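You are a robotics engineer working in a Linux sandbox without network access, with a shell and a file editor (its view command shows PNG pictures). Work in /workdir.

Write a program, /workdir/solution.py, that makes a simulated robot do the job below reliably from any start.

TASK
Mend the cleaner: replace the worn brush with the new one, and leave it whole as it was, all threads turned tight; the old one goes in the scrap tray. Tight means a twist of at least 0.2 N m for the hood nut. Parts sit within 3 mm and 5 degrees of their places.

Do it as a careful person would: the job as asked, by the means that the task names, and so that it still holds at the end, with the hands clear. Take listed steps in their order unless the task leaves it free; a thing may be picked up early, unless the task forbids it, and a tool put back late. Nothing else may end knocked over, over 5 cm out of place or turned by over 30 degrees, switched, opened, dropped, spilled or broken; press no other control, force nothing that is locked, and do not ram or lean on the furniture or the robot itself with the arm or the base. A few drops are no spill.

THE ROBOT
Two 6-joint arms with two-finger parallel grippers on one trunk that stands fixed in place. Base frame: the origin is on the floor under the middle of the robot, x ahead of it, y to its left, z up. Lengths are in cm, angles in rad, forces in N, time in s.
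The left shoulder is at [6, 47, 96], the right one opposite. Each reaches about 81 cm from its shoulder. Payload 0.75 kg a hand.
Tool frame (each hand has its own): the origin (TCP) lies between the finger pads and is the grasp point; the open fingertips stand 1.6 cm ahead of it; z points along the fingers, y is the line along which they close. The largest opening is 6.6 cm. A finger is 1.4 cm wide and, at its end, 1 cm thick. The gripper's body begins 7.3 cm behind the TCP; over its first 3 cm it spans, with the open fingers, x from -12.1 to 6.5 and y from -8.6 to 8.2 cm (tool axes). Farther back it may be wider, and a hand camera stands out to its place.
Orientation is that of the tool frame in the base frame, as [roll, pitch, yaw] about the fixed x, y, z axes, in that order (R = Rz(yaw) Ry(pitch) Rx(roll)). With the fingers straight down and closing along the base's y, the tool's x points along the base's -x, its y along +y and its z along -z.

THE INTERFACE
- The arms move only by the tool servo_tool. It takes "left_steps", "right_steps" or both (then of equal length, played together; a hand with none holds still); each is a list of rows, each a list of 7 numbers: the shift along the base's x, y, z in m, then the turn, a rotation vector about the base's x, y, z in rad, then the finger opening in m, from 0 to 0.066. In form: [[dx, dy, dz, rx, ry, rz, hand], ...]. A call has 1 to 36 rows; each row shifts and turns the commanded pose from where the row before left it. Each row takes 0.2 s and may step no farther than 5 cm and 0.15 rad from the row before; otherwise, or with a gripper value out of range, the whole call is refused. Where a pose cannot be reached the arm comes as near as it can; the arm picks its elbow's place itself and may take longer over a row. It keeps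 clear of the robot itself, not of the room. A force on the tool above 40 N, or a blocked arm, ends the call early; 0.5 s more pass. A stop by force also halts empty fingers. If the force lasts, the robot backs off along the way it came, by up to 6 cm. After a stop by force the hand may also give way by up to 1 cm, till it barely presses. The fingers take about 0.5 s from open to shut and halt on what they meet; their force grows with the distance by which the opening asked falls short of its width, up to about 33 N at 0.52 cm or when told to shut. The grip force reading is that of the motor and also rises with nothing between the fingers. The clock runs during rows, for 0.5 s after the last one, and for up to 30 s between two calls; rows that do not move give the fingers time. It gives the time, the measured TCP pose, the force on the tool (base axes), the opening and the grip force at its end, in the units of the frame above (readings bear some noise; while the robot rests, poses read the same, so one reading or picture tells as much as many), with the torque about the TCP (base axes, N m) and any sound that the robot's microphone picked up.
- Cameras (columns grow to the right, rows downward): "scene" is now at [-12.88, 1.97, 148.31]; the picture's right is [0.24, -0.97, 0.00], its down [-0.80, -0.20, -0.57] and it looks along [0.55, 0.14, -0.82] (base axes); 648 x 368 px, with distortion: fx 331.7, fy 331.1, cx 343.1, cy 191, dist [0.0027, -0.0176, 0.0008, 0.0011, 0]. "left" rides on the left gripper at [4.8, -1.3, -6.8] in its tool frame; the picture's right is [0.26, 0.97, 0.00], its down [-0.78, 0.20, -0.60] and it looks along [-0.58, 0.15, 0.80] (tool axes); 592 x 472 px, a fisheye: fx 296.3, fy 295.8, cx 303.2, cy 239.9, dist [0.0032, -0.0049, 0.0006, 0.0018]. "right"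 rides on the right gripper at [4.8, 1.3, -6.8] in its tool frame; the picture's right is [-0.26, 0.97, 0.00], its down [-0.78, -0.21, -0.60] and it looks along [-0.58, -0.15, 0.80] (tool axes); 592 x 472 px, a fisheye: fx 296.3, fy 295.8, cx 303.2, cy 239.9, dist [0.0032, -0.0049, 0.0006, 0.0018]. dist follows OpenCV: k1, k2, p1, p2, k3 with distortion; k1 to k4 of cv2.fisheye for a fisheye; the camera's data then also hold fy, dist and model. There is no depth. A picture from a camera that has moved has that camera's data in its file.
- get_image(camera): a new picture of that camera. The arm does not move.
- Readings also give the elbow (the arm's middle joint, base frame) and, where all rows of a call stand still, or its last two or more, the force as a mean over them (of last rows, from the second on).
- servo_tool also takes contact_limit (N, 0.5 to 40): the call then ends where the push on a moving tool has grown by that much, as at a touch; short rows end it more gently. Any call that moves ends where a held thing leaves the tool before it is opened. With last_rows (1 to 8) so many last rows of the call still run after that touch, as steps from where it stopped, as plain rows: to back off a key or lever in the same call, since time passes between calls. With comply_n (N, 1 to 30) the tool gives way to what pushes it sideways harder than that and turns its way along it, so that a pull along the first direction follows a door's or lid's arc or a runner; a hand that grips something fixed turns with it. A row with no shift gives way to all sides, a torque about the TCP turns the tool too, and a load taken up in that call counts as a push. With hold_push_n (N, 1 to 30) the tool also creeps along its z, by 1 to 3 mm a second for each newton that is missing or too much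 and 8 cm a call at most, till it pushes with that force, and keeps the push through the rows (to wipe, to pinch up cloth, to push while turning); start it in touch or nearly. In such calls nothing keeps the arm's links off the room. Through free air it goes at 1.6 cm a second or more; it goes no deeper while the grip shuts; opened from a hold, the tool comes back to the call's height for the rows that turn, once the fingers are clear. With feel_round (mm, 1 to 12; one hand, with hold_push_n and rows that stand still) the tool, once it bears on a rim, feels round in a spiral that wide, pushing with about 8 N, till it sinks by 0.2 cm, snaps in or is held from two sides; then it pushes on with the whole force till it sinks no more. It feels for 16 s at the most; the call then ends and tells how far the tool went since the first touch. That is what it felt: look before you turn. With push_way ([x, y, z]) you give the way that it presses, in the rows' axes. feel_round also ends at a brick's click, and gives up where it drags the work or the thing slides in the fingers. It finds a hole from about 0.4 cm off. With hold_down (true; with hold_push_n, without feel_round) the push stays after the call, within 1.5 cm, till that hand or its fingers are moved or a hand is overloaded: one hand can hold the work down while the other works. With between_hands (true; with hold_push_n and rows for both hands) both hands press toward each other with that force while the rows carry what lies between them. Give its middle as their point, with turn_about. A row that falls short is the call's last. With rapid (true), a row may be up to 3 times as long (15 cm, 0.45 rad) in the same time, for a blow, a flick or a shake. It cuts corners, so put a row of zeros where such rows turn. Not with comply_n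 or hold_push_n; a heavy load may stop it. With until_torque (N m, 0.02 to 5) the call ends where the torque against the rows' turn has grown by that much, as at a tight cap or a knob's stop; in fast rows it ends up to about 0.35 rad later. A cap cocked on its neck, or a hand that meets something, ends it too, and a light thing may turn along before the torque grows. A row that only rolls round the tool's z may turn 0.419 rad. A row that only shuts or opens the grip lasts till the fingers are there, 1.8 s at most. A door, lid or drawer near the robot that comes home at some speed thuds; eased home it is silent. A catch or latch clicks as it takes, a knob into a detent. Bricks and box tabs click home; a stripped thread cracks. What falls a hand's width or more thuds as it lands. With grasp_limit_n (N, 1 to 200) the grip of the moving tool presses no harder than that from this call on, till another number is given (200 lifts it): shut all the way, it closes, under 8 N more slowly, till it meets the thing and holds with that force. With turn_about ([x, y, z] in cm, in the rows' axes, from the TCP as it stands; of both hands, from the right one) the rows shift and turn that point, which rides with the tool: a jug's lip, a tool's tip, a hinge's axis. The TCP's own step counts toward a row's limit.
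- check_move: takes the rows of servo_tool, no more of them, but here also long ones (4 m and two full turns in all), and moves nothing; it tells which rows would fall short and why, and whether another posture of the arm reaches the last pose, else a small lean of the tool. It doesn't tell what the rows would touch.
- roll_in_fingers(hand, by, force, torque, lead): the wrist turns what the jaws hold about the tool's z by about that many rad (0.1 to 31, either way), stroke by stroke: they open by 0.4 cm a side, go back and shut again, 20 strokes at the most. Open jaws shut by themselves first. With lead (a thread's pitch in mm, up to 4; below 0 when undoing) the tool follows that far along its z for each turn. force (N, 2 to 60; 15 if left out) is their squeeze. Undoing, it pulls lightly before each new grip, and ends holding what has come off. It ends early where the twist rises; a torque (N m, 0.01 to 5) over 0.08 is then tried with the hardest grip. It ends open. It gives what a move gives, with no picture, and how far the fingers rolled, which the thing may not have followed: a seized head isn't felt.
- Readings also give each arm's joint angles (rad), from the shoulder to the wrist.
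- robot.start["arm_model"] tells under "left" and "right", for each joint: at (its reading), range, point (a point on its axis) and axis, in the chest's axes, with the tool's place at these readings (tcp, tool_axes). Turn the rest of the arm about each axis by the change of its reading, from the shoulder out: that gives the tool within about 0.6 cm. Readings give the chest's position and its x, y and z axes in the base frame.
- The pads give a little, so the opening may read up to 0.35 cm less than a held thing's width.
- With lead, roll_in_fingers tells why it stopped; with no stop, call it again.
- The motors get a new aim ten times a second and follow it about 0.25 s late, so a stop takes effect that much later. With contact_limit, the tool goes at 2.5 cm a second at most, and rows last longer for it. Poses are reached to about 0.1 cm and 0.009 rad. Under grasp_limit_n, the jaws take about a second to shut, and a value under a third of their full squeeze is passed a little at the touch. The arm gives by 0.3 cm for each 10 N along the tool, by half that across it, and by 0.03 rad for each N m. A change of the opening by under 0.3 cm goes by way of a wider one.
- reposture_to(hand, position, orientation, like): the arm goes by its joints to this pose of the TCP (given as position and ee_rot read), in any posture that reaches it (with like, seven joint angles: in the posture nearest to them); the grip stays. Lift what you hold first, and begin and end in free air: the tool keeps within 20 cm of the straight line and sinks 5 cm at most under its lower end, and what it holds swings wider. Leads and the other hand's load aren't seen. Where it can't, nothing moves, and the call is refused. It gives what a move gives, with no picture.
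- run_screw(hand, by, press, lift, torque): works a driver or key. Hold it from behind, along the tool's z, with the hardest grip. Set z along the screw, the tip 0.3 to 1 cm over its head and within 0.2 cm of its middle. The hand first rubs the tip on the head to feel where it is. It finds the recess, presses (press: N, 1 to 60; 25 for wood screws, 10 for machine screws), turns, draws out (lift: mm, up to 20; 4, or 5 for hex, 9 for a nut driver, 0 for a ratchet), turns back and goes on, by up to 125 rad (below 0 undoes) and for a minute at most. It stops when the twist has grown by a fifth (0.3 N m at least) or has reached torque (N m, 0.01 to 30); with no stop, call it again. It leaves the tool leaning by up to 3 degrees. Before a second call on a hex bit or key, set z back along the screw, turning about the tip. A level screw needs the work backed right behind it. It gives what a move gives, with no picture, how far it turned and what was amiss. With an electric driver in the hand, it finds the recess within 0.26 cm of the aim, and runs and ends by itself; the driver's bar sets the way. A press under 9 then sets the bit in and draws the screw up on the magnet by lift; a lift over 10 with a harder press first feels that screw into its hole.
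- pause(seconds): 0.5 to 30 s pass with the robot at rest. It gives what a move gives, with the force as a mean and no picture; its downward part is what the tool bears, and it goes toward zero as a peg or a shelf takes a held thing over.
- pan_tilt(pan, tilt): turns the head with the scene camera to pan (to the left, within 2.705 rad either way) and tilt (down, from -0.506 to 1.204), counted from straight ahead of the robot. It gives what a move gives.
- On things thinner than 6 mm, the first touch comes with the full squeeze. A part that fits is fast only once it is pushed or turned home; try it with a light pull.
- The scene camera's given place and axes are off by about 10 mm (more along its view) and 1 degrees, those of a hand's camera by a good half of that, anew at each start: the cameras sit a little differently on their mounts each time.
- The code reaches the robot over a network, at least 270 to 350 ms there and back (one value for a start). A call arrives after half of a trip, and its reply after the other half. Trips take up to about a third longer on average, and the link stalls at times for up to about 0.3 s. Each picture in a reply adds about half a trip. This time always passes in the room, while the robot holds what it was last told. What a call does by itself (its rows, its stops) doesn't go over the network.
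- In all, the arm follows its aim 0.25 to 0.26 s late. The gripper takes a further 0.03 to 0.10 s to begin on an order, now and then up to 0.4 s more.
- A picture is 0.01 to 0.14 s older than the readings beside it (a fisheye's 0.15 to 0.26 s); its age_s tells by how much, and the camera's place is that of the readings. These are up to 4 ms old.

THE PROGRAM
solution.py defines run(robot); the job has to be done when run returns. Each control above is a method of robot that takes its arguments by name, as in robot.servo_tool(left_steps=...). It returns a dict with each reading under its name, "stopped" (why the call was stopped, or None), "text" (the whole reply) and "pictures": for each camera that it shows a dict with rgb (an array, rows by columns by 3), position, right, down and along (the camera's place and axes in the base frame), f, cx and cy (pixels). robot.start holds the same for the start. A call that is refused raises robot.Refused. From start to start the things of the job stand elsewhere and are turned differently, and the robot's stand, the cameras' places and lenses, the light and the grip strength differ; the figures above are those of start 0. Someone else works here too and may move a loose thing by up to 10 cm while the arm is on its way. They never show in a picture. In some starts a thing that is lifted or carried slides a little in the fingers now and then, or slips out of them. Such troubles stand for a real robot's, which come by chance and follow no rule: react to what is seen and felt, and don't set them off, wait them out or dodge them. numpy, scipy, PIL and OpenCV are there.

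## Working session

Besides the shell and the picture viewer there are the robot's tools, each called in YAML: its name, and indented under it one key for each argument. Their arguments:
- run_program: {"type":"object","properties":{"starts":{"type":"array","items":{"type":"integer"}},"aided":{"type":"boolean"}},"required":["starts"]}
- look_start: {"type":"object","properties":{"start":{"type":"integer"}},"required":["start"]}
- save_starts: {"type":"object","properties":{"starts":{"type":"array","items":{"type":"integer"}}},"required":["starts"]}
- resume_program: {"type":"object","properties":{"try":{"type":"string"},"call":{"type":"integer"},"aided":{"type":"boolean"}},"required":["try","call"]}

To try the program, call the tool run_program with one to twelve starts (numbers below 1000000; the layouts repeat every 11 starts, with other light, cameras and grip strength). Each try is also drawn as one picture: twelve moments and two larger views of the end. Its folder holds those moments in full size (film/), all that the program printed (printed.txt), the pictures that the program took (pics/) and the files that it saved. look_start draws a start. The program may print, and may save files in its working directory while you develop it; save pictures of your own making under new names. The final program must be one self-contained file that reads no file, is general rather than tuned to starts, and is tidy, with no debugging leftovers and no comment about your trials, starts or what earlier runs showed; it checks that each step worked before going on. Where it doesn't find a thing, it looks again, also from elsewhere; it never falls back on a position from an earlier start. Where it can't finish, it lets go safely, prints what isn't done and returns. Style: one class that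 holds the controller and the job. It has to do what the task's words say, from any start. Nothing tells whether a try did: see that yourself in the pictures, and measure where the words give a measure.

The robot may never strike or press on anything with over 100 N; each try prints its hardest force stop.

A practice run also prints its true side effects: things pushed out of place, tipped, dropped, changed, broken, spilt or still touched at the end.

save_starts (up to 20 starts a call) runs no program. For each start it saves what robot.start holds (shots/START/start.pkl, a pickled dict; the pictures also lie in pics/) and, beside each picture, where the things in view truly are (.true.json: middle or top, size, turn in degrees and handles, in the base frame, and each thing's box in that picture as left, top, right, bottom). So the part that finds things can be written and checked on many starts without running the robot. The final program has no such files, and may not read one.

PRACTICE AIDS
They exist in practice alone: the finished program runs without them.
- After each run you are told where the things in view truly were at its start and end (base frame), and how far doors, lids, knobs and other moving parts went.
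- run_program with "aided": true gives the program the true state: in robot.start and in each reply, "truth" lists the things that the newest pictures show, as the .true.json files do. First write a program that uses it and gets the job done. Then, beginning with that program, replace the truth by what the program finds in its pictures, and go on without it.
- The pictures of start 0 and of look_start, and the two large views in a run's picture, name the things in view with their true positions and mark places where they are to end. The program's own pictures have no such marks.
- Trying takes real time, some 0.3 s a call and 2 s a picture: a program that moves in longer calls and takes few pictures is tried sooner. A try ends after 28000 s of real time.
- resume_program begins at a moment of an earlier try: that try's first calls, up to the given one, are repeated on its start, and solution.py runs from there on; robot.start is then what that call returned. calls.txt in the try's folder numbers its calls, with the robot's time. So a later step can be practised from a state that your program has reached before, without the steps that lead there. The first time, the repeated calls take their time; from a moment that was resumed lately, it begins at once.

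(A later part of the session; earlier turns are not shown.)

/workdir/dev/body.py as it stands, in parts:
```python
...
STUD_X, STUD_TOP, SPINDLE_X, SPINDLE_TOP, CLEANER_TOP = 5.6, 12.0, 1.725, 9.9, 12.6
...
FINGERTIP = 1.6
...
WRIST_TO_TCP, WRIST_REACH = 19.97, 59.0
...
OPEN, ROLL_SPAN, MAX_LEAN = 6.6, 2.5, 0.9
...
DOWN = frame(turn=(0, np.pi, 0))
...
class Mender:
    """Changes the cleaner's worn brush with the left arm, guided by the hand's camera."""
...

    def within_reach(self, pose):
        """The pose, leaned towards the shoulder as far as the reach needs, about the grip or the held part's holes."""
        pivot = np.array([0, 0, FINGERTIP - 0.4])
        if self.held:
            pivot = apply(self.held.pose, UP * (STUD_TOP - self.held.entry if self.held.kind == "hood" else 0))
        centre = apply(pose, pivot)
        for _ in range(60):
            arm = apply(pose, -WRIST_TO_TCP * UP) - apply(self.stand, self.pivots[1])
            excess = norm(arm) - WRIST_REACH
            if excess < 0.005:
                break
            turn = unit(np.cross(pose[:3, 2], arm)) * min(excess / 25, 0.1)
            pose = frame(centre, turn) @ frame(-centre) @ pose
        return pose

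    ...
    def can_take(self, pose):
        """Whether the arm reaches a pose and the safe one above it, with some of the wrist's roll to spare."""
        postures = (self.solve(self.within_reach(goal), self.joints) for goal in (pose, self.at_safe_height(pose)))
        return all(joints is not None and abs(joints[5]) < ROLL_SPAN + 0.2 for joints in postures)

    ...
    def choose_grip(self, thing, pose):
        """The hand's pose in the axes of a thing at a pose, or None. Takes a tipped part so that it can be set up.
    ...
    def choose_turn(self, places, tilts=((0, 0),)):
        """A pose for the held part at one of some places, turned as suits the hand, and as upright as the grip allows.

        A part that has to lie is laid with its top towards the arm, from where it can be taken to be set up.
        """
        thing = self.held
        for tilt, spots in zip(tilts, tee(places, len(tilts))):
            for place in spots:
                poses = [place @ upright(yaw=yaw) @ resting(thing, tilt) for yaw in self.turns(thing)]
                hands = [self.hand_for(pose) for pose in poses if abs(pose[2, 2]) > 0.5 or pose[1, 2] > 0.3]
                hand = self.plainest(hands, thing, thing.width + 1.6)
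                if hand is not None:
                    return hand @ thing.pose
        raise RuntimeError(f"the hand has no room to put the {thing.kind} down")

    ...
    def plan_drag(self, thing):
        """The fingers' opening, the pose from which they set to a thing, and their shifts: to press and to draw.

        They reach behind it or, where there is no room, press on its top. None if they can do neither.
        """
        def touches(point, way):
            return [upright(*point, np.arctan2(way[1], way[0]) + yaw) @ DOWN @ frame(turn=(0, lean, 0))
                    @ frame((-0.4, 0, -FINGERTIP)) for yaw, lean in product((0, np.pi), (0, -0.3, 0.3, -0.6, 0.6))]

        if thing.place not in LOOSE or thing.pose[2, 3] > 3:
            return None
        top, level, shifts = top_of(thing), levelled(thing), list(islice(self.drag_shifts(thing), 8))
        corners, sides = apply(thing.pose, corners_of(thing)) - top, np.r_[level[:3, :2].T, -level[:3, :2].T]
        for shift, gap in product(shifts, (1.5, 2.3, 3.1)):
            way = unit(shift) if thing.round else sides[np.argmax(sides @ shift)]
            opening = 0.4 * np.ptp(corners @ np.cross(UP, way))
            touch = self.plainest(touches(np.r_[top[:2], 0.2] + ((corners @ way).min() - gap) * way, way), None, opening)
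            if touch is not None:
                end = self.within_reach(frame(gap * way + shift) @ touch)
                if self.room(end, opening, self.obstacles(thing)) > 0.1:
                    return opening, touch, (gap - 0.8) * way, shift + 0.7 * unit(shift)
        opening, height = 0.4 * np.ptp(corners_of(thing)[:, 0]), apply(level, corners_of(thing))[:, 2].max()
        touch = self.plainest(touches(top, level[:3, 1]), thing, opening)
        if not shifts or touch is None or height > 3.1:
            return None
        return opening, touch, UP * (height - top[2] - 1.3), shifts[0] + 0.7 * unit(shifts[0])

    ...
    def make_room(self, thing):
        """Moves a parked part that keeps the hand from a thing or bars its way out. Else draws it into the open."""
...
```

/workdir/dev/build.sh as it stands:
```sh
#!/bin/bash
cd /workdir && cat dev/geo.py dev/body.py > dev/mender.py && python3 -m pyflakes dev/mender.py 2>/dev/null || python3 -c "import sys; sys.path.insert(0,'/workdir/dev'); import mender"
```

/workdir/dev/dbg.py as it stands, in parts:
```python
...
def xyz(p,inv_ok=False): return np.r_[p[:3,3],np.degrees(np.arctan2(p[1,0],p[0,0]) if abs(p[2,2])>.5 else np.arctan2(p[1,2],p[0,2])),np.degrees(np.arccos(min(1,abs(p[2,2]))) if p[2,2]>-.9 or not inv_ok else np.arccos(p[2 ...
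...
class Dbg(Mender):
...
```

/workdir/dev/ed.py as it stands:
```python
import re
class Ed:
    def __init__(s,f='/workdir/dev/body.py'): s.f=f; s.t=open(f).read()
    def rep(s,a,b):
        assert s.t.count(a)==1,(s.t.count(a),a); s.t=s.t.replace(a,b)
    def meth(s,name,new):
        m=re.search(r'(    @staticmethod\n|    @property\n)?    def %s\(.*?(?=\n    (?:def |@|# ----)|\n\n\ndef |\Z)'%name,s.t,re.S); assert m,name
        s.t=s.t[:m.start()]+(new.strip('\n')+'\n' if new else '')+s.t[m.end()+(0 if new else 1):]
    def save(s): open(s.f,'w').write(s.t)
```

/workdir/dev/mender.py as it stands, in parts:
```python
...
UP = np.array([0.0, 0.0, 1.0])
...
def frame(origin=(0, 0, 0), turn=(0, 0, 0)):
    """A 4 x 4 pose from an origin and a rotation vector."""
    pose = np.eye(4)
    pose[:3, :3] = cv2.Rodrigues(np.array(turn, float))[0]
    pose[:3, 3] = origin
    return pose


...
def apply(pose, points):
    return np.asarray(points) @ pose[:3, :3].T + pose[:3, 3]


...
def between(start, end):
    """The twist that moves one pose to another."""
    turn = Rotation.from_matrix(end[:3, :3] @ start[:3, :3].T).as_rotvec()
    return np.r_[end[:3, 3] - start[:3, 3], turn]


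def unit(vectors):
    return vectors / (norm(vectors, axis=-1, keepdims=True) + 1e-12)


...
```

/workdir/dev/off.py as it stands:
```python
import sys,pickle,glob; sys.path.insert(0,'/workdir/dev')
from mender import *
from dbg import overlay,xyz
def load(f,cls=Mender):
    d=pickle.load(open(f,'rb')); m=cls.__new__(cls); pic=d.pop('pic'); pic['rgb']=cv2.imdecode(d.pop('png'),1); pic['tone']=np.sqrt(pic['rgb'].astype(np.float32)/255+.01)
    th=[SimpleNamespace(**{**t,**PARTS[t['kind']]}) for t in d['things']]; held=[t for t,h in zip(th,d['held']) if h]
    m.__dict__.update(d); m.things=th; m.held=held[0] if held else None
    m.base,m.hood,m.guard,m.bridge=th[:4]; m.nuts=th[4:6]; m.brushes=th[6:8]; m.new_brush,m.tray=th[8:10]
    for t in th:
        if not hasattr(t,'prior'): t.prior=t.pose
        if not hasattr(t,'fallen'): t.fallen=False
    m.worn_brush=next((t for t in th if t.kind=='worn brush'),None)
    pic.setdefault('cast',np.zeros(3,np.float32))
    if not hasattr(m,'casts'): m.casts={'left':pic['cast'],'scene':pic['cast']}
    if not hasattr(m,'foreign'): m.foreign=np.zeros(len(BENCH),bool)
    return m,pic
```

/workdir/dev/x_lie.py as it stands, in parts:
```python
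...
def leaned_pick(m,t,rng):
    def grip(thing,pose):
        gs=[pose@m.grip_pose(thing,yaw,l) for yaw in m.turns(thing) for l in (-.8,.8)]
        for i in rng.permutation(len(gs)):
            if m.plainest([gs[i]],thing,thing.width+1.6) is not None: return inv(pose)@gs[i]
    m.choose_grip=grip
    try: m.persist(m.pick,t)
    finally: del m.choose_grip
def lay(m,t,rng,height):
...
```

run_program:
  starts: [142,150,151,152,153,154,155,156,157,158,160,161]
  aided: true

```text
start 142: the program ran to its end; ended at 565 s after 293 calls; force stops 0; side effects: none; picture: runs/036_start142/film.png
truly, at the start (base frame, cm): new brush middle [56.3, 38.2, 76.3], turned 62.0 degrees; brush hood middle [55.5, 15.2, 81.3], turned -135.0 degrees; splash guard middle [55.5, 15.2, 84.8], turned -135.0 degrees; hood nut middle [59.5, 19.2, 85.9], turned -135.0 degrees; hood nut middle [51.5, 11.2, 85.9], turned -135.0 degrees; scrap top [44.3, 6.0, 74.6], turned -162.0 degrees; scrap tray middle [44.3, 6.0, 75.5], turned -162.0 degrees; leaflet middle [74.1, -4.8, 87.3], turned -144.0 degrees
truly, at the end (base frame, cm): new brush middle [63.2, 28.6, 76.3], turned 141.0 degrees; brush hood middle [55.5, 15.2, 81.3], turned -135.0 degrees; splash guard middle [55.5, 15.2, 84.8], turned -135.0 degrees; hood nut middle [59.5, 19.2, 85.9], turned -135.0 degrees; hood nut middle [58.6, 37.8, 74.7], turned -70.0 degrees; scrap top [44.3, 6.0, 74.6], turned -162.0 degrees
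mishap Can't get local object 'leaned_pick.<locals>.grip'
mishap Can't get local object 'leaned_pick.<locals>.grip'
mishap Can't get local object 'leaned_pick.<locals>.grip'
mishap Can't get local object 'leaned_pick.<locals>.grip'
scen ok brush 20
mishap Can't get local object 'leaned_pick.<locals>.grip'
mishap Can't get local object 'leaned_pick.<locals>.grip'
mishap Can't get local object 'leaned_pick.<locals>.grip'
mishap Can't get local object 'leaned_pick.<locals>.grip'
scen ok nut 23
mishap Can't get local object 'leaned_pick.<locals>.grip'
mishap Can't get local object 'leaned_pick.<locals>.grip'
mishap Can't get local object 'leaned_pick.<locals>.grip'
mishap Can't get local object 'leaned_pick.<locals>.grip'
scen ok nut 20
mishap Can't get local object 'leaned_pick.<locals>.grip'
mishap Can't get local object 'leaned_pick.<locals>.grip'
mishap Can't get local object 'leaned_pick.<locals>.grip'
mishap Can't get local object 'leaned_pick.<locals>.grip'
scen ok brush 23
calls 293 t 564.8 real 649 cpu 33

start 150: the program ran to its end; ended at 533 s after 281 calls; force stops 0; side effects: none; picture: runs/036_start150/film.png
truly, at the start (base frame, cm): new brush middle [50.6, 28.8, 76.3], turned 52.0 degrees; brush hood middle [55.5, 15.2, 81.3], turned -135.0 degrees; splash guard middle [55.5, 15.2, 84.8], turned -135.0 degrees; hood nut middle [59.5, 19.2, 85.9], turned -135.0 degrees; hood nut middle [51.5, 11.2, 85.9], turned -135.0 degrees; scrap top [42.2, 9.4, 74.6], turned -134.0 degrees; scrap tray middle [42.2, 9.4, 75.5], turned -134.0 degrees
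truly, at the end (base frame, cm): new brush middle [49.3, 20.1, 76.3], turned 52.0 degrees; bearing bridge middle [55.5, 15.2, 83.7], turned -135.0 degrees; brush hood middle [55.5, 15.2, 81.3], turned -135.0 degrees; splash guard middle [55.5, 15.2, 84.8], turned -135.0 degrees; hood nut middle [59.5, 19.2, 85.9], turned -135.0 degrees; hood nut middle [49.3, 27.1, 74.7], turned -73.0 degrees; scrap top [42.2, 9.4, 74.6], turned -134.0 degrees
mishap Can't get local object 'leaned_pick.<locals>.grip'
mishap Can't get local object 'leaned_pick.<locals>.grip'
mishap Can't get local object 'leaned_pick.<locals>.grip'
mishap Can't get local object 'leaned_pick.<locals>.grip'
scen ok brush 20
mishap Can't get local object 'leaned_pick.<locals>.grip'
mishap Can't get local object 'leaned_pick.<locals>.grip'
mishap Can't get local object 'leaned_pick.<locals>.grip'
mishap Can't get local object 'leaned_pick.<locals>.grip'
scen ok nut 20
mishap Can't get local object 'leaned_pick.<locals>.grip'
mishap Can't get local object 'leaned_pick.<locals>.grip'
mishap Can't get local object 'leaned_pick.<locals>.grip'
mishap Can't get local object 'leaned_pick.<locals>.grip'
scen ok nut 20
mishap Can't get local object 'leaned_pick.<locals>.grip'
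mishap Can't get local object 'leaned_pick.<locals>.grip'
mishap Can't get local object 'leaned_pick.<locals>.grip'
mishap Can't get local object 'leaned_pick.<locals>.grip'
scen ok brush 20
calls 281 t 533.0 real 633 cpu 33

start 151: the program ran to its end; ended at 531 s after 285 calls; force stops 0; side effects: none; picture: runs/036_start151/film.png
truly, at the start (base frame, cm): new brush middle [38.0, 9.5, 76.3], turned -131.0 degrees; brush hood middle [52.0, 11.7, 81.3], turned -135.0 degrees; splash guard middle [52.0, 11.7, 84.8], turned -135.0 degrees; hood nut middle [55.9, 15.6, 85.9], turned -135.0 degrees; hood nut middle [48.0, 7.7, 85.9], turned -135.0 degrees; scrap top [52.9, -0.6, 74.4], turned 110.0 degrees; scrap tray middle [52.9, -0.6, 75.2], turned 110.0 degrees; leaflet middle [71.1, -11.3, 87.3], turned -131.0 degrees
truly, at the end (base frame, cm): new brush middle [38.3, 11.1, 76.3], turned -130.0 degrees; brush hood middle [52.0, 11.7, 81.3], turned -135.0 degrees; splash guard middle [52.0, 11.7, 84.8], turned -135.0 degrees; hood nut middle [55.9, 15.6, 85.9], turned -135.0 degrees; hood nut middle [39.3, 4.5, 74.7], turned -72.0 degrees; scrap top [52.9, -0.6, 74.4], turned 110.0 degrees
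mishap Can't get local object 'leaned_pick.<locals>.grip'
mishap Can't get local object 'leaned_pick.<locals>.grip'
mishap Can't get local object 'leaned_pick.<locals>.grip'
mishap Can't get local object 'leaned_pick.<locals>.grip'
scen ok brush 20
mishap Can't get local object 'leaned_pick.<locals>.grip'
mishap Can't get local object 'leaned_pick.<locals>.grip'
mishap Can't get local object 'leaned_pick.<locals>.grip'
mishap Can't get local object 'leaned_pick.<locals>.grip'
scen ok nut 20
mishap Can't get local object 'leaned_pick.<locals>.grip'
mishap Can't get local object 'leaned_pick.<locals>.grip'
mishap Can't get local object 'leaned_pick.<locals>.grip'
mishap Can't get local object 'leaned_pick.<locals>.grip'
scen ok nut 22
mishap Can't get local object 'leaned_pick.<locals>.grip'
mishap Can't get local object 'leaned_pick.<locals>.grip'
mishap Can't get local object 'leaned_pick.<locals>.grip'
mishap Can't get local object 'leaned_pick.<locals>.grip'
scen ok brush 20
calls 285 t 530.9 real 620 cpu 31

start 152: the program ran to its end; ended at 524 s after 285 calls; force stops 0; side effects: none; picture: runs/036_start152/film.png
truly, at the start (base frame, cm): new brush middle [59.3, 38.0, 76.3], turned -85.0 degrees; brush hood middle [52.0, 18.7, 81.3], turned -135.0 degrees; splash guard middle [52.0, 18.7, 84.8], turned -135.0 degrees; hood nut middle [55.9, 22.7, 85.9], turned -135.0 degrees; hood nut middle [48.0, 14.8, 85.9], turned -135.0 degrees; scrap top [34.3, 11.0, 74.4], turned -135.0 degrees; scrap tray middle [34.3, 11.0, 75.2], turned -135.0 degrees
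truly, at the end (base frame, cm): new brush middle [56.8, 36.3, 76.3], turned -85.0 degrees; brush hood middle [52.0, 18.7, 81.3], turned -135.0 degrees; splash guard middle [52.0, 18.7, 84.8], turned -135.0 degrees; hood nut middle [55.9, 22.7, 85.9], turned -135.0 degrees; hood nut middle [53.2, 33.0, 74.7], turned -45.0 degrees; scrap top [34.3, 11.0, 74.4], turned -135.0 degrees
mishap Can't get local object 'leaned_pick.<locals>.grip'
mishap Can't get local object 'leaned_pick.<locals>.grip'
mishap Can't get local object 'leaned_pick.<locals>.grip'
mishap Can't get local object 'leaned_pick.<locals>.grip'
scen ok brush 21
mishap Can't get local object 'leaned_pick.<locals>.grip'
mishap Can't get local object 'leaned_pick.<locals>.grip'
mishap Can't get local object 'leaned_pick.<locals>.grip'
mishap Can't get local object 'leaned_pick.<locals>.grip'
scen ok nut 22
mishap Can't get local object 'leaned_pick.<locals>.grip'
mishap Can't get local object 'leaned_pick.<locals>.grip'
mishap Can't get local object 'leaned_pick.<locals>.grip'
mishap Can't get local object 'leaned_pick.<locals>.grip'
scen ok nut 21
mishap Can't get local object 'leaned_pick.<locals>.grip'
mishap Can't get local object 'leaned_pick.<locals>.grip'
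mishap Can't get local object 'leaned_pick.<locals>.grip'
mishap Can't get local object 'leaned_pick.<locals>.grip'
scen ok brush 20
calls 285 t 524.0 real 669 cpu 43

start 153: the program ran to its end; ended at 538 s after 286 calls; force stops 0; side effects: none; picture: runs/036_start153/film.png
truly, at the start (base frame, cm): new brush middle [56.2, 38.2, 76.3], turned 62.0 degrees; brush hood middle [55.5, 15.2, 81.3], turned -135.0 degrees; splash guard middle [55.5, 15.2, 84.8], turned -135.0 degrees; hood nut middle [59.5, 19.2, 85.9], turned -135.0 degrees; hood nut middle [51.5, 11.3, 85.9], turned -135.0 degrees; scrap top [44.3, 6.0, 74.6], turned -162.0 degrees; scrap tray middle [44.3, 6.0, 75.5], turned -162.0 degrees
truly, at the end (base frame, cm): new brush middle [54.9, 34.2, 76.3], turned 67.0 degrees; brush hood middle [55.5, 15.2, 81.3], turned -135.0 degrees; splash guard middle [55.5, 15.2, 84.8], turned -135.0 degrees; hood nut middle [59.5, 19.2, 85.9], turned -135.0 degrees; hood nut middle [58.7, 37.8, 74.7], turned -74.0 degrees; scrap top [44.3, 6.0, 74.6], turned -162.0 degrees
mishap Can't get local object 'leaned_pick.<locals>.grip'
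mishap Can't get local object 'leaned_pick.<locals>.grip'
mishap Can't get local object 'leaned_pick.<locals>.grip'
mishap Can't get local object 'leaned_pick.<locals>.grip'
scen ok brush 22
mishap Can't get local object 'leaned_pick.<locals>.grip'
mishap Can't get local object 'leaned_pick.<locals>.grip'
mishap Can't get local object 'leaned_pick.<locals>.grip'
mishap Can't get local object 'leaned_pick.<locals>.grip'
scen ok nut 22
mishap Can't get local object 'leaned_pick.<locals>.grip'
mishap Can't get local object 'leaned_pick.<locals>.grip'
mishap Can't get local object 'leaned_pick.<locals>.grip'
mishap Can't get local object 'leaned_pick.<locals>.grip'
scen ok nut 20
mishap Can't get local object 'leaned_pick.<locals>.grip'
mishap Can't get local object 'leaned_pick.<locals>.grip'
mishap Can't get local object 'leaned_pick.<locals>.grip'
mishap Can't get local object 'leaned_pick.<locals>.grip'
scen ok brush 20
calls 286 t 537.4 real 622 cpu 31

start 154: the program ran to its end; ended at 535 s after 279 calls; force stops 0; side effects: none; picture: runs/036_start154/film.png
truly, at the start (base frame, cm): new brush middle [52.4, 38.8, 76.3], turned 24.0 degrees; brush hood middle [52.0, 18.7, 81.3], turned -135.0 degrees; splash guard middle [52.0, 18.7, 84.8], turned -135.0 degrees; hood nut middle [55.9, 22.7, 85.9], turned -135.0 degrees; hood nut middle [48.0, 14.8, 85.9], turned -135.0 degrees; scrap top [34.3, 11.0, 74.4], turned -135.0 degrees; scrap tray middle [34.3, 11.0, 75.2], turned -135.0 degrees; leaflet middle [69.9, 2.6, 87.3], turned -142.0 degrees
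truly, at the end (base frame, cm): new brush middle [50.5, 35.5, 76.3], turned 23.0 degrees; brush hood middle [52.0, 18.7, 81.3], turned -135.0 degrees; splash guard middle [52.0, 18.7, 84.8], turned -135.0 degrees; hood nut middle [55.9, 22.7, 85.9], turned -135.0 degrees; hood nut middle [54.2, 39.1, 74.7], turned -73.0 degrees; scrap top [34.3, 11.0, 74.4], turned -135.0 degrees
mishap Can't get local object 'leaned_pick.<locals>.grip'
mishap Can't get local object 'leaned_pick.<locals>.grip'
mishap Can't get local object 'leaned_pick.<locals>.grip'
mishap Can't get local object 'leaned_pick.<locals>.grip'
scen ok brush 19
mishap Can't get local object 'leaned_pick.<locals>.grip'
mishap Can't get local object 'leaned_pick.<locals>.grip'
mishap Can't get local object 'leaned_pick.<locals>.grip'
mishap Can't get local object 'leaned_pick.<locals>.grip'
scen ok nut 19
mishap Can't get local object 'leaned_pick.<locals>.grip'
mishap Can't get local object 'leaned_pick.<locals>.grip'
mishap Can't get local object 'leaned_pick.<locals>.grip'
mishap Can't get local object 'leaned_pick.<locals>.grip'
scen ok nut 19
mishap Can't get local object 'leaned_pick.<locals>.grip'
mishap Can't get local object 'leaned_pick.<locals>.grip'
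mishap Can't get local object 'leaned_pick.<locals>.grip'
mishap Can't get local object 'leaned_pick.<locals>.grip'
scen ok brush 19
calls 279 t 534.5 real 623 cpu 31

start 155: the program ran to its end; ended at 540 s after 285 calls; force stops 0; side effects: none; picture: runs/036_start155/film.png
truly, at the start (base frame, cm): new brush middle [42.3, 15.6, 76.3], turned 54.0 degrees; brush hood middle [52.0, 11.7, 81.3], turned -135.0 degrees; splash guard middle [52.0, 11.7, 84.8], turned -135.0 degrees; hood nut middle [55.9, 15.6, 85.9], turned -135.0 degrees; hood nut middle [48.0, 7.7, 85.9], turned -135.0 degrees; scrap top [34.3, 3.9, 74.4], turned -135.0 degrees; scrap tray middle [34.3, 3.9, 75.2], turned -135.0 degrees
truly, at the end (base frame, cm): new brush middle [42.9, 16.5, 76.3], turned 57.0 degrees; brush hood middle [52.0, 11.7, 81.3], turned -135.0 degrees; splash guard middle [52.0, 11.7, 84.8], turned -135.0 degrees; hood nut middle [55.9, 15.6, 85.9], turned -135.0 degrees; hood nut middle [56.9, 33.4, 74.7], turned -75.0 degrees; scrap top [34.3, 3.9, 74.4], turned -135.0 degrees; scrap tray middle [34.3, 3.9, 75.2], turned -135.0 degrees
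mishap Can't get local object 'leaned_pick.<locals>.grip'
mishap Can't get local object 'leaned_pick.<locals>.grip'
mishap Can't get local object 'leaned_pick.<locals>.grip'
mishap Can't get local object 'leaned_pick.<locals>.grip'
scen ok brush 20
mishap Can't get local object 'leaned_pick.<locals>.grip'
mishap Can't get local object 'leaned_pick.<locals>.grip'
mishap Can't get local object 'leaned_pick.<locals>.grip'
mishap Can't get local object 'leaned_pick.<locals>.grip'
scen ok nut 20
mishap Can't get local object 'leaned_pick.<locals>.grip'
mishap Can't get local object 'leaned_pick.<locals>.grip'
mishap Can't get local object 'leaned_pick.<locals>.grip'
mishap Can't get local object 'leaned_pick.<locals>.grip'
scen ok nut 20
mishap Can't get local object 'leaned_pick.<locals>.grip'
mishap Can't get local object 'leaned_pick.<locals>.grip'
mishap Can't get local object 'leaned_pick.<locals>.grip'
mishap Can't get local object 'leaned_pick.<locals>.grip'
scen ok brush 21
calls 285 t 540.1 real 639 cpu 31

start 156: the program ran to its end; ended at 834 s after 303 calls; force stops 0; side effects: none; picture: runs/036_start156/film.png
truly, at the start (base frame, cm): new brush middle [65.5, 11.0, 76.3], turned -133.0 degrees; brush hood middle [52.0, 11.7, 81.3], turned -135.0 degrees; splash guard middle [52.0, 11.7, 84.8], turned -135.0 degrees; hood nut middle [55.9, 15.6, 85.9], turned -135.0 degrees; hood nut middle [48.0, 7.7, 85.9], turned -135.0 degrees; scrap top [42.9, -0.5, 74.6], turned 5.0 degrees; scrap tray middle [42.9, -0.5, 75.5], turned 5.0 degrees
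truly, at the end (base frame, cm): new brush middle [66.0, 10.4, 76.3], turned -117.0 degrees; brush hood middle [52.0, 11.7, 81.3], turned -135.0 degrees; splash guard middle [52.0, 11.7, 84.8], turned -135.0 degrees; hood nut middle [55.9, 15.6, 85.9], turned -135.0 degrees; hood nut middle [49.8, 29.4, 74.7], turned -60.0 degrees; scrap top [42.9, -0.5, 74.6], turned 5.0 degrees; scrap tray middle [42.9, -0.5, 75.5], turned 5.0 degrees
mishap Can't get local object 'leaned_pick.<locals>.grip'
mishap Can't get local object 'leaned_pick.<locals>.grip'
mishap Can't get local object 'leaned_pick.<locals>.grip'
mishap Can't get local object 'leaned_pick.<locals>.grip'
mishap the fingers missed the brush
mishap the hand has no room at the brush
mishap the hand has no room at the brush
mishap the hand has no room at the brush
scen FAIL brush the hand has no room at the brush
mishap Can't get local object 'leaned_pick.<locals>.grip'
mishap Can't get local object 'leaned_pick.<locals>.grip'
mishap Can't get local object 'leaned_pick.<locals>.grip'
mishap Can't get local object 'leaned_pick.<locals>.grip'
scen ok nut 21
mishap Can't get local object 'leaned_pick.<locals>.grip'
mishap Can't get local object 'leaned_pick.<locals>.grip'
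mishap Can't get local object 'leaned_pick.<locals>.grip'
mishap Can't get local object 'leaned_pick.<locals>.grip'
scen ok nut 20
mishap Can't get local object 'leaned_pick.<locals>.grip'
mishap Can't get local object 'leaned_pick.<locals>.grip'
mishap Can't get local object 'leaned_pick.<locals>.grip'
mishap Can't get local object 'leaned_pick.<locals>.grip'
mishap the hand has no room at the brush
mishap the hand has no room at the brush
mishap the hand has no room at the brush
mishap the hand has no room at the brush
scen FAIL brush the hand has no room at the brush
calls 303 t 833.6 real 3280 cpu 2476

start 157: the program ran to its end; ended at 551 s after 280 calls; force stops 0; side effects: none; picture: runs/036_start157/film.png
truly, at the start (base frame, cm): new brush middle [48.3, 27.8, 76.3], turned -99.0 degrees; brush hood middle [52.0, 18.7, 81.3], turned -135.0 degrees; splash guard middle [52.0, 18.7, 84.8], turned -135.0 degrees; hood nut middle [55.9, 22.7, 85.9], turned -135.0 degrees; hood nut middle [48.0, 14.8, 85.9], turned -135.0 degrees; scrap top [41.5, 9.4, 74.8], turned 154.0 degrees; scrap tray middle [41.5, 9.3, 75.6], turned 154.0 degrees
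truly, at the end (base frame, cm): new brush middle [63.3, 32.8, 76.3], turned -158.0 degrees; brush hood middle [52.0, 18.7, 81.3], turned -135.0 degrees; splash guard middle [52.0, 18.7, 84.8], turned -135.0 degrees; hood nut middle [55.9, 22.7, 85.9], turned -135.0 degrees; hood nut middle [45.6, 29.3, 74.7], turned -77.0 degrees; scrap top [41.5, 9.4, 74.8], turned 154.0 degrees
mishap Can't get local object 'leaned_pick.<locals>.grip'
mishap Can't get local object 'leaned_pick.<locals>.grip'
mishap Can't get local object 'leaned_pick.<locals>.grip'
mishap Can't get local object 'leaned_pick.<locals>.grip'
scen ok brush 20
mishap Can't get local object 'leaned_pick.<locals>.grip'
mishap Can't get local object 'leaned_pick.<locals>.grip'
mishap Can't get local object 'leaned_pick.<locals>.grip'
mishap Can't get local object 'leaned_pick.<locals>.grip'
scen ok nut 20
mishap Can't get local object 'leaned_pick.<locals>.grip'
mishap Can't get local object 'leaned_pick.<locals>.grip'
mishap Can't get local object 'leaned_pick.<locals>.grip'
mishap Can't get local object 'leaned_pick.<locals>.grip'
scen ok nut 20
mishap Can't get local object 'leaned_pick.<locals>.grip'
mishap Can't get local object 'leaned_pick.<locals>.grip'
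mishap Can't get local object 'leaned_pick.<locals>.grip'
mishap Can't get local object 'leaned_pick.<locals>.grip'
scen ok brush 20
calls 280 t 550.9 real 656 cpu 31

start 158: the program ran to its end; ended at 541 s after 292 calls; force stops 0; side effects: none; picture: runs/036_start158/film.png
truly, at the start (base frame, cm): new brush middle [41.1, 14.0, 76.3], turned 1.0 degrees; brush hood middle [52.0, 11.7, 81.3], turned -135.0 degrees; splash guard middle [52.0, 11.7, 84.8], turned -135.0 degrees; hood nut middle [55.9, 15.6, 85.9], turned -135.0 degrees; hood nut middle [48.0, 7.7, 85.9], turned -135.0 degrees; scrap top [34.3, 3.9, 74.4], turned -135.0 degrees; scrap tray middle [34.3, 3.9, 75.2], turned -135.0 degrees
truly, at the end (base frame, cm): new brush middle [41.6, 15.0, 76.3], turned 2.0 degrees; brush hood middle [52.0, 11.7, 81.3], turned -135.0 degrees; splash guard middle [52.0, 11.7, 84.8], turned -135.0 degrees; hood nut middle [55.9, 15.6, 85.9], turned -135.0 degrees; hood nut middle [56.7, 31.1, 74.7], turned -71.0 degrees; scrap top [34.3, 3.9, 74.4], turned -135.0 degrees; scrap tray middle [34.3, 3.9, 75.2], turned -135.0 degrees
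mishap Can't get local object 'leaned_pick.<locals>.grip'
mishap Can't get local object 'leaned_pick.<locals>.grip'
mishap Can't get local object 'leaned_pick.<locals>.grip'
mishap Can't get local object 'leaned_pick.<locals>.grip'
scen ok brush 20
mishap Can't get local object 'leaned_pick.<locals>.grip'
mishap Can't get local object 'leaned_pick.<locals>.grip'
mishap Can't get local object 'leaned_pick.<locals>.grip'
mishap Can't get local object 'leaned_pick.<locals>.grip'
scen ok nut 20
mishap Can't get local object 'leaned_pick.<locals>.grip'
mishap Can't get local object 'leaned_pick.<locals>.grip'
mishap Can't get local object 'leaned_pick.<locals>.grip'
mishap Can't get local object 'leaned_pick.<locals>.grip'
scen ok nut 21
mishap Can't get local object 'leaned_pick.<locals>.grip'
mishap Can't get local object 'leaned_pick.<locals>.grip'
mishap Can't get local object 'leaned_pick.<locals>.grip'
mishap Can't get local object 'leaned_pick.<locals>.grip'
scen ok brush 20
calls 292 t 540.4 real 654 cpu 33

start 160: the program ran to its end; ended at 529 s after 291 calls; force stops 0; side effects: none; picture: runs/036_start160/film.png
truly, at the start (base frame, cm): new brush middle [53.6, 38.5, 76.3], turned 60.0 degrees; brush hood middle [48.4, 22.3, 81.3], turned -135.0 degrees; splash guard middle [48.4, 22.3, 84.8], turned -135.0 degrees; hood nut middle [52.4, 26.3, 85.9], turned -135.0 degrees; hood nut middle [44.5, 18.3, 85.9], turned -135.0 degrees; scrap top [30.8, 14.5, 74.4], turned -135.0 degrees; scrap tray middle [30.8, 14.5, 75.2], turned -135.0 degrees; leaflet middle [64.3, 4.1, 87.3], turned -125.0 degrees
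truly, at the end (base frame, cm): new brush middle [50.4, 35.6, 76.3], turned 63.0 degrees; brush hood middle [48.4, 22.3, 81.3], turned -135.0 degrees; splash guard middle [48.4, 22.3, 84.8], turned -135.0 degrees; hood nut middle [52.4, 26.3, 85.9], turned -135.0 degrees; hood nut middle [54.9, 40.0, 74.7], turned -73.0 degrees; scrap top [30.8, 14.5, 74.4], turned -135.0 degrees
mishap Can't get local object 'leaned_pick.<locals>.grip'
mishap Can't get local object 'leaned_pick.<locals>.grip'
mishap Can't get local object 'leaned_pick.<locals>.grip'
mishap Can't get local object 'leaned_pick.<locals>.grip'
scen ok brush 20
mishap Can't get local object 'leaned_pick.<locals>.grip'
mishap Can't get local object 'leaned_pick.<locals>.grip'
mishap Can't get local object 'leaned_pick.<locals>.grip'
mishap Can't get local object 'leaned_pick.<locals>.grip'
scen ok nut 20
mishap Can't get local object 'leaned_pick.<locals>.grip'
mishap Can't get local object 'leaned_pick.<locals>.grip'
mishap Can't get local object 'leaned_pick.<locals>.grip'
mishap Can't get local object 'leaned_pick.<locals>.grip'
scen ok nut 20
mishap Can't get local object 'leaned_pick.<locals>.grip'
mishap Can't get local object 'leaned_pick.<locals>.grip'
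mishap Can't get local object 'leaned_pick.<locals>.grip'
mishap Can't get local object 'leaned_pick.<locals>.grip'
mishap the brush has moved
scen ok brush 31
calls 291 t 529.1 real 659 cpu 36

start 161: the program ran to its end; ended at 554 s after 288 calls; force stops 0; side effects: none; picture: runs/036_start161/film.png
truly, at the start (base frame, cm): new brush middle [50.5, 28.9, 76.3], turned 52.0 degrees; brush hood middle [55.5, 15.2, 81.3], turned -135.0 degrees; splash guard middle [55.5, 15.2, 84.8], turned -135.0 degrees; hood nut middle [59.5, 19.2, 85.9], turned -135.0 degrees; hood nut middle [51.5, 11.3, 85.9], turned -135.0 degrees; scrap top [42.2, 9.4, 74.6], turned -134.0 degrees; scrap tray middle [42.2, 9.5, 75.5], turned -134.0 degrees
truly, at the end (base frame, cm): new brush middle [50.2, 20.8, 76.3], turned 53.0 degrees; bearing bridge middle [55.5, 15.2, 83.7], turned -135.0 degrees; brush hood middle [55.5, 15.2, 81.3], turned -135.0 degrees; splash guard middle [55.5, 15.2, 84.8], turned -135.0 degrees; hood nut middle [59.5, 19.2, 85.9], turned -135.0 degrees; hood nut middle [51.6, 27.8, 74.7], turned -75.0 degrees; scrap top [42.2, 9.4, 74.6], turned -134.0 degrees
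mishap Can't get local object 'leaned_pick.<locals>.grip'
mishap Can't get local object 'leaned_pick.<locals>.grip'
mishap Can't get local object 'leaned_pick.<locals>.grip'
mishap Can't get local object 'leaned_pick.<locals>.grip'
scen ok brush 20
mishap Can't get local object 'leaned_pick.<locals>.grip'
mishap Can't get local object 'leaned_pick.<locals>.grip'
mishap Can't get local object 'leaned_pick.<locals>.grip'
mishap Can't get local object 'leaned_pick.<locals>.grip'
scen ok nut 20
mishap Can't get local object 'leaned_pick.<locals>.grip'
mishap Can't get local object 'leaned_pick.<locals>.grip'
mishap Can't get local object 'leaned_pick.<locals>.grip'
mishap Can't get local object 'leaned_pick.<locals>.grip'
scen ok nut 20
mishap Can't get local object 'leaned_pick.<locals>.grip'
mishap Can't get local object 'leaned_pick.<locals>.grip'
mishap Can't get local object 'leaned_pick.<locals>.grip'
mishap Can't get local object 'leaned_pick.<locals>.grip'
scen ok brush 20
calls 288 t 554.2 real 634 cpu 30
```

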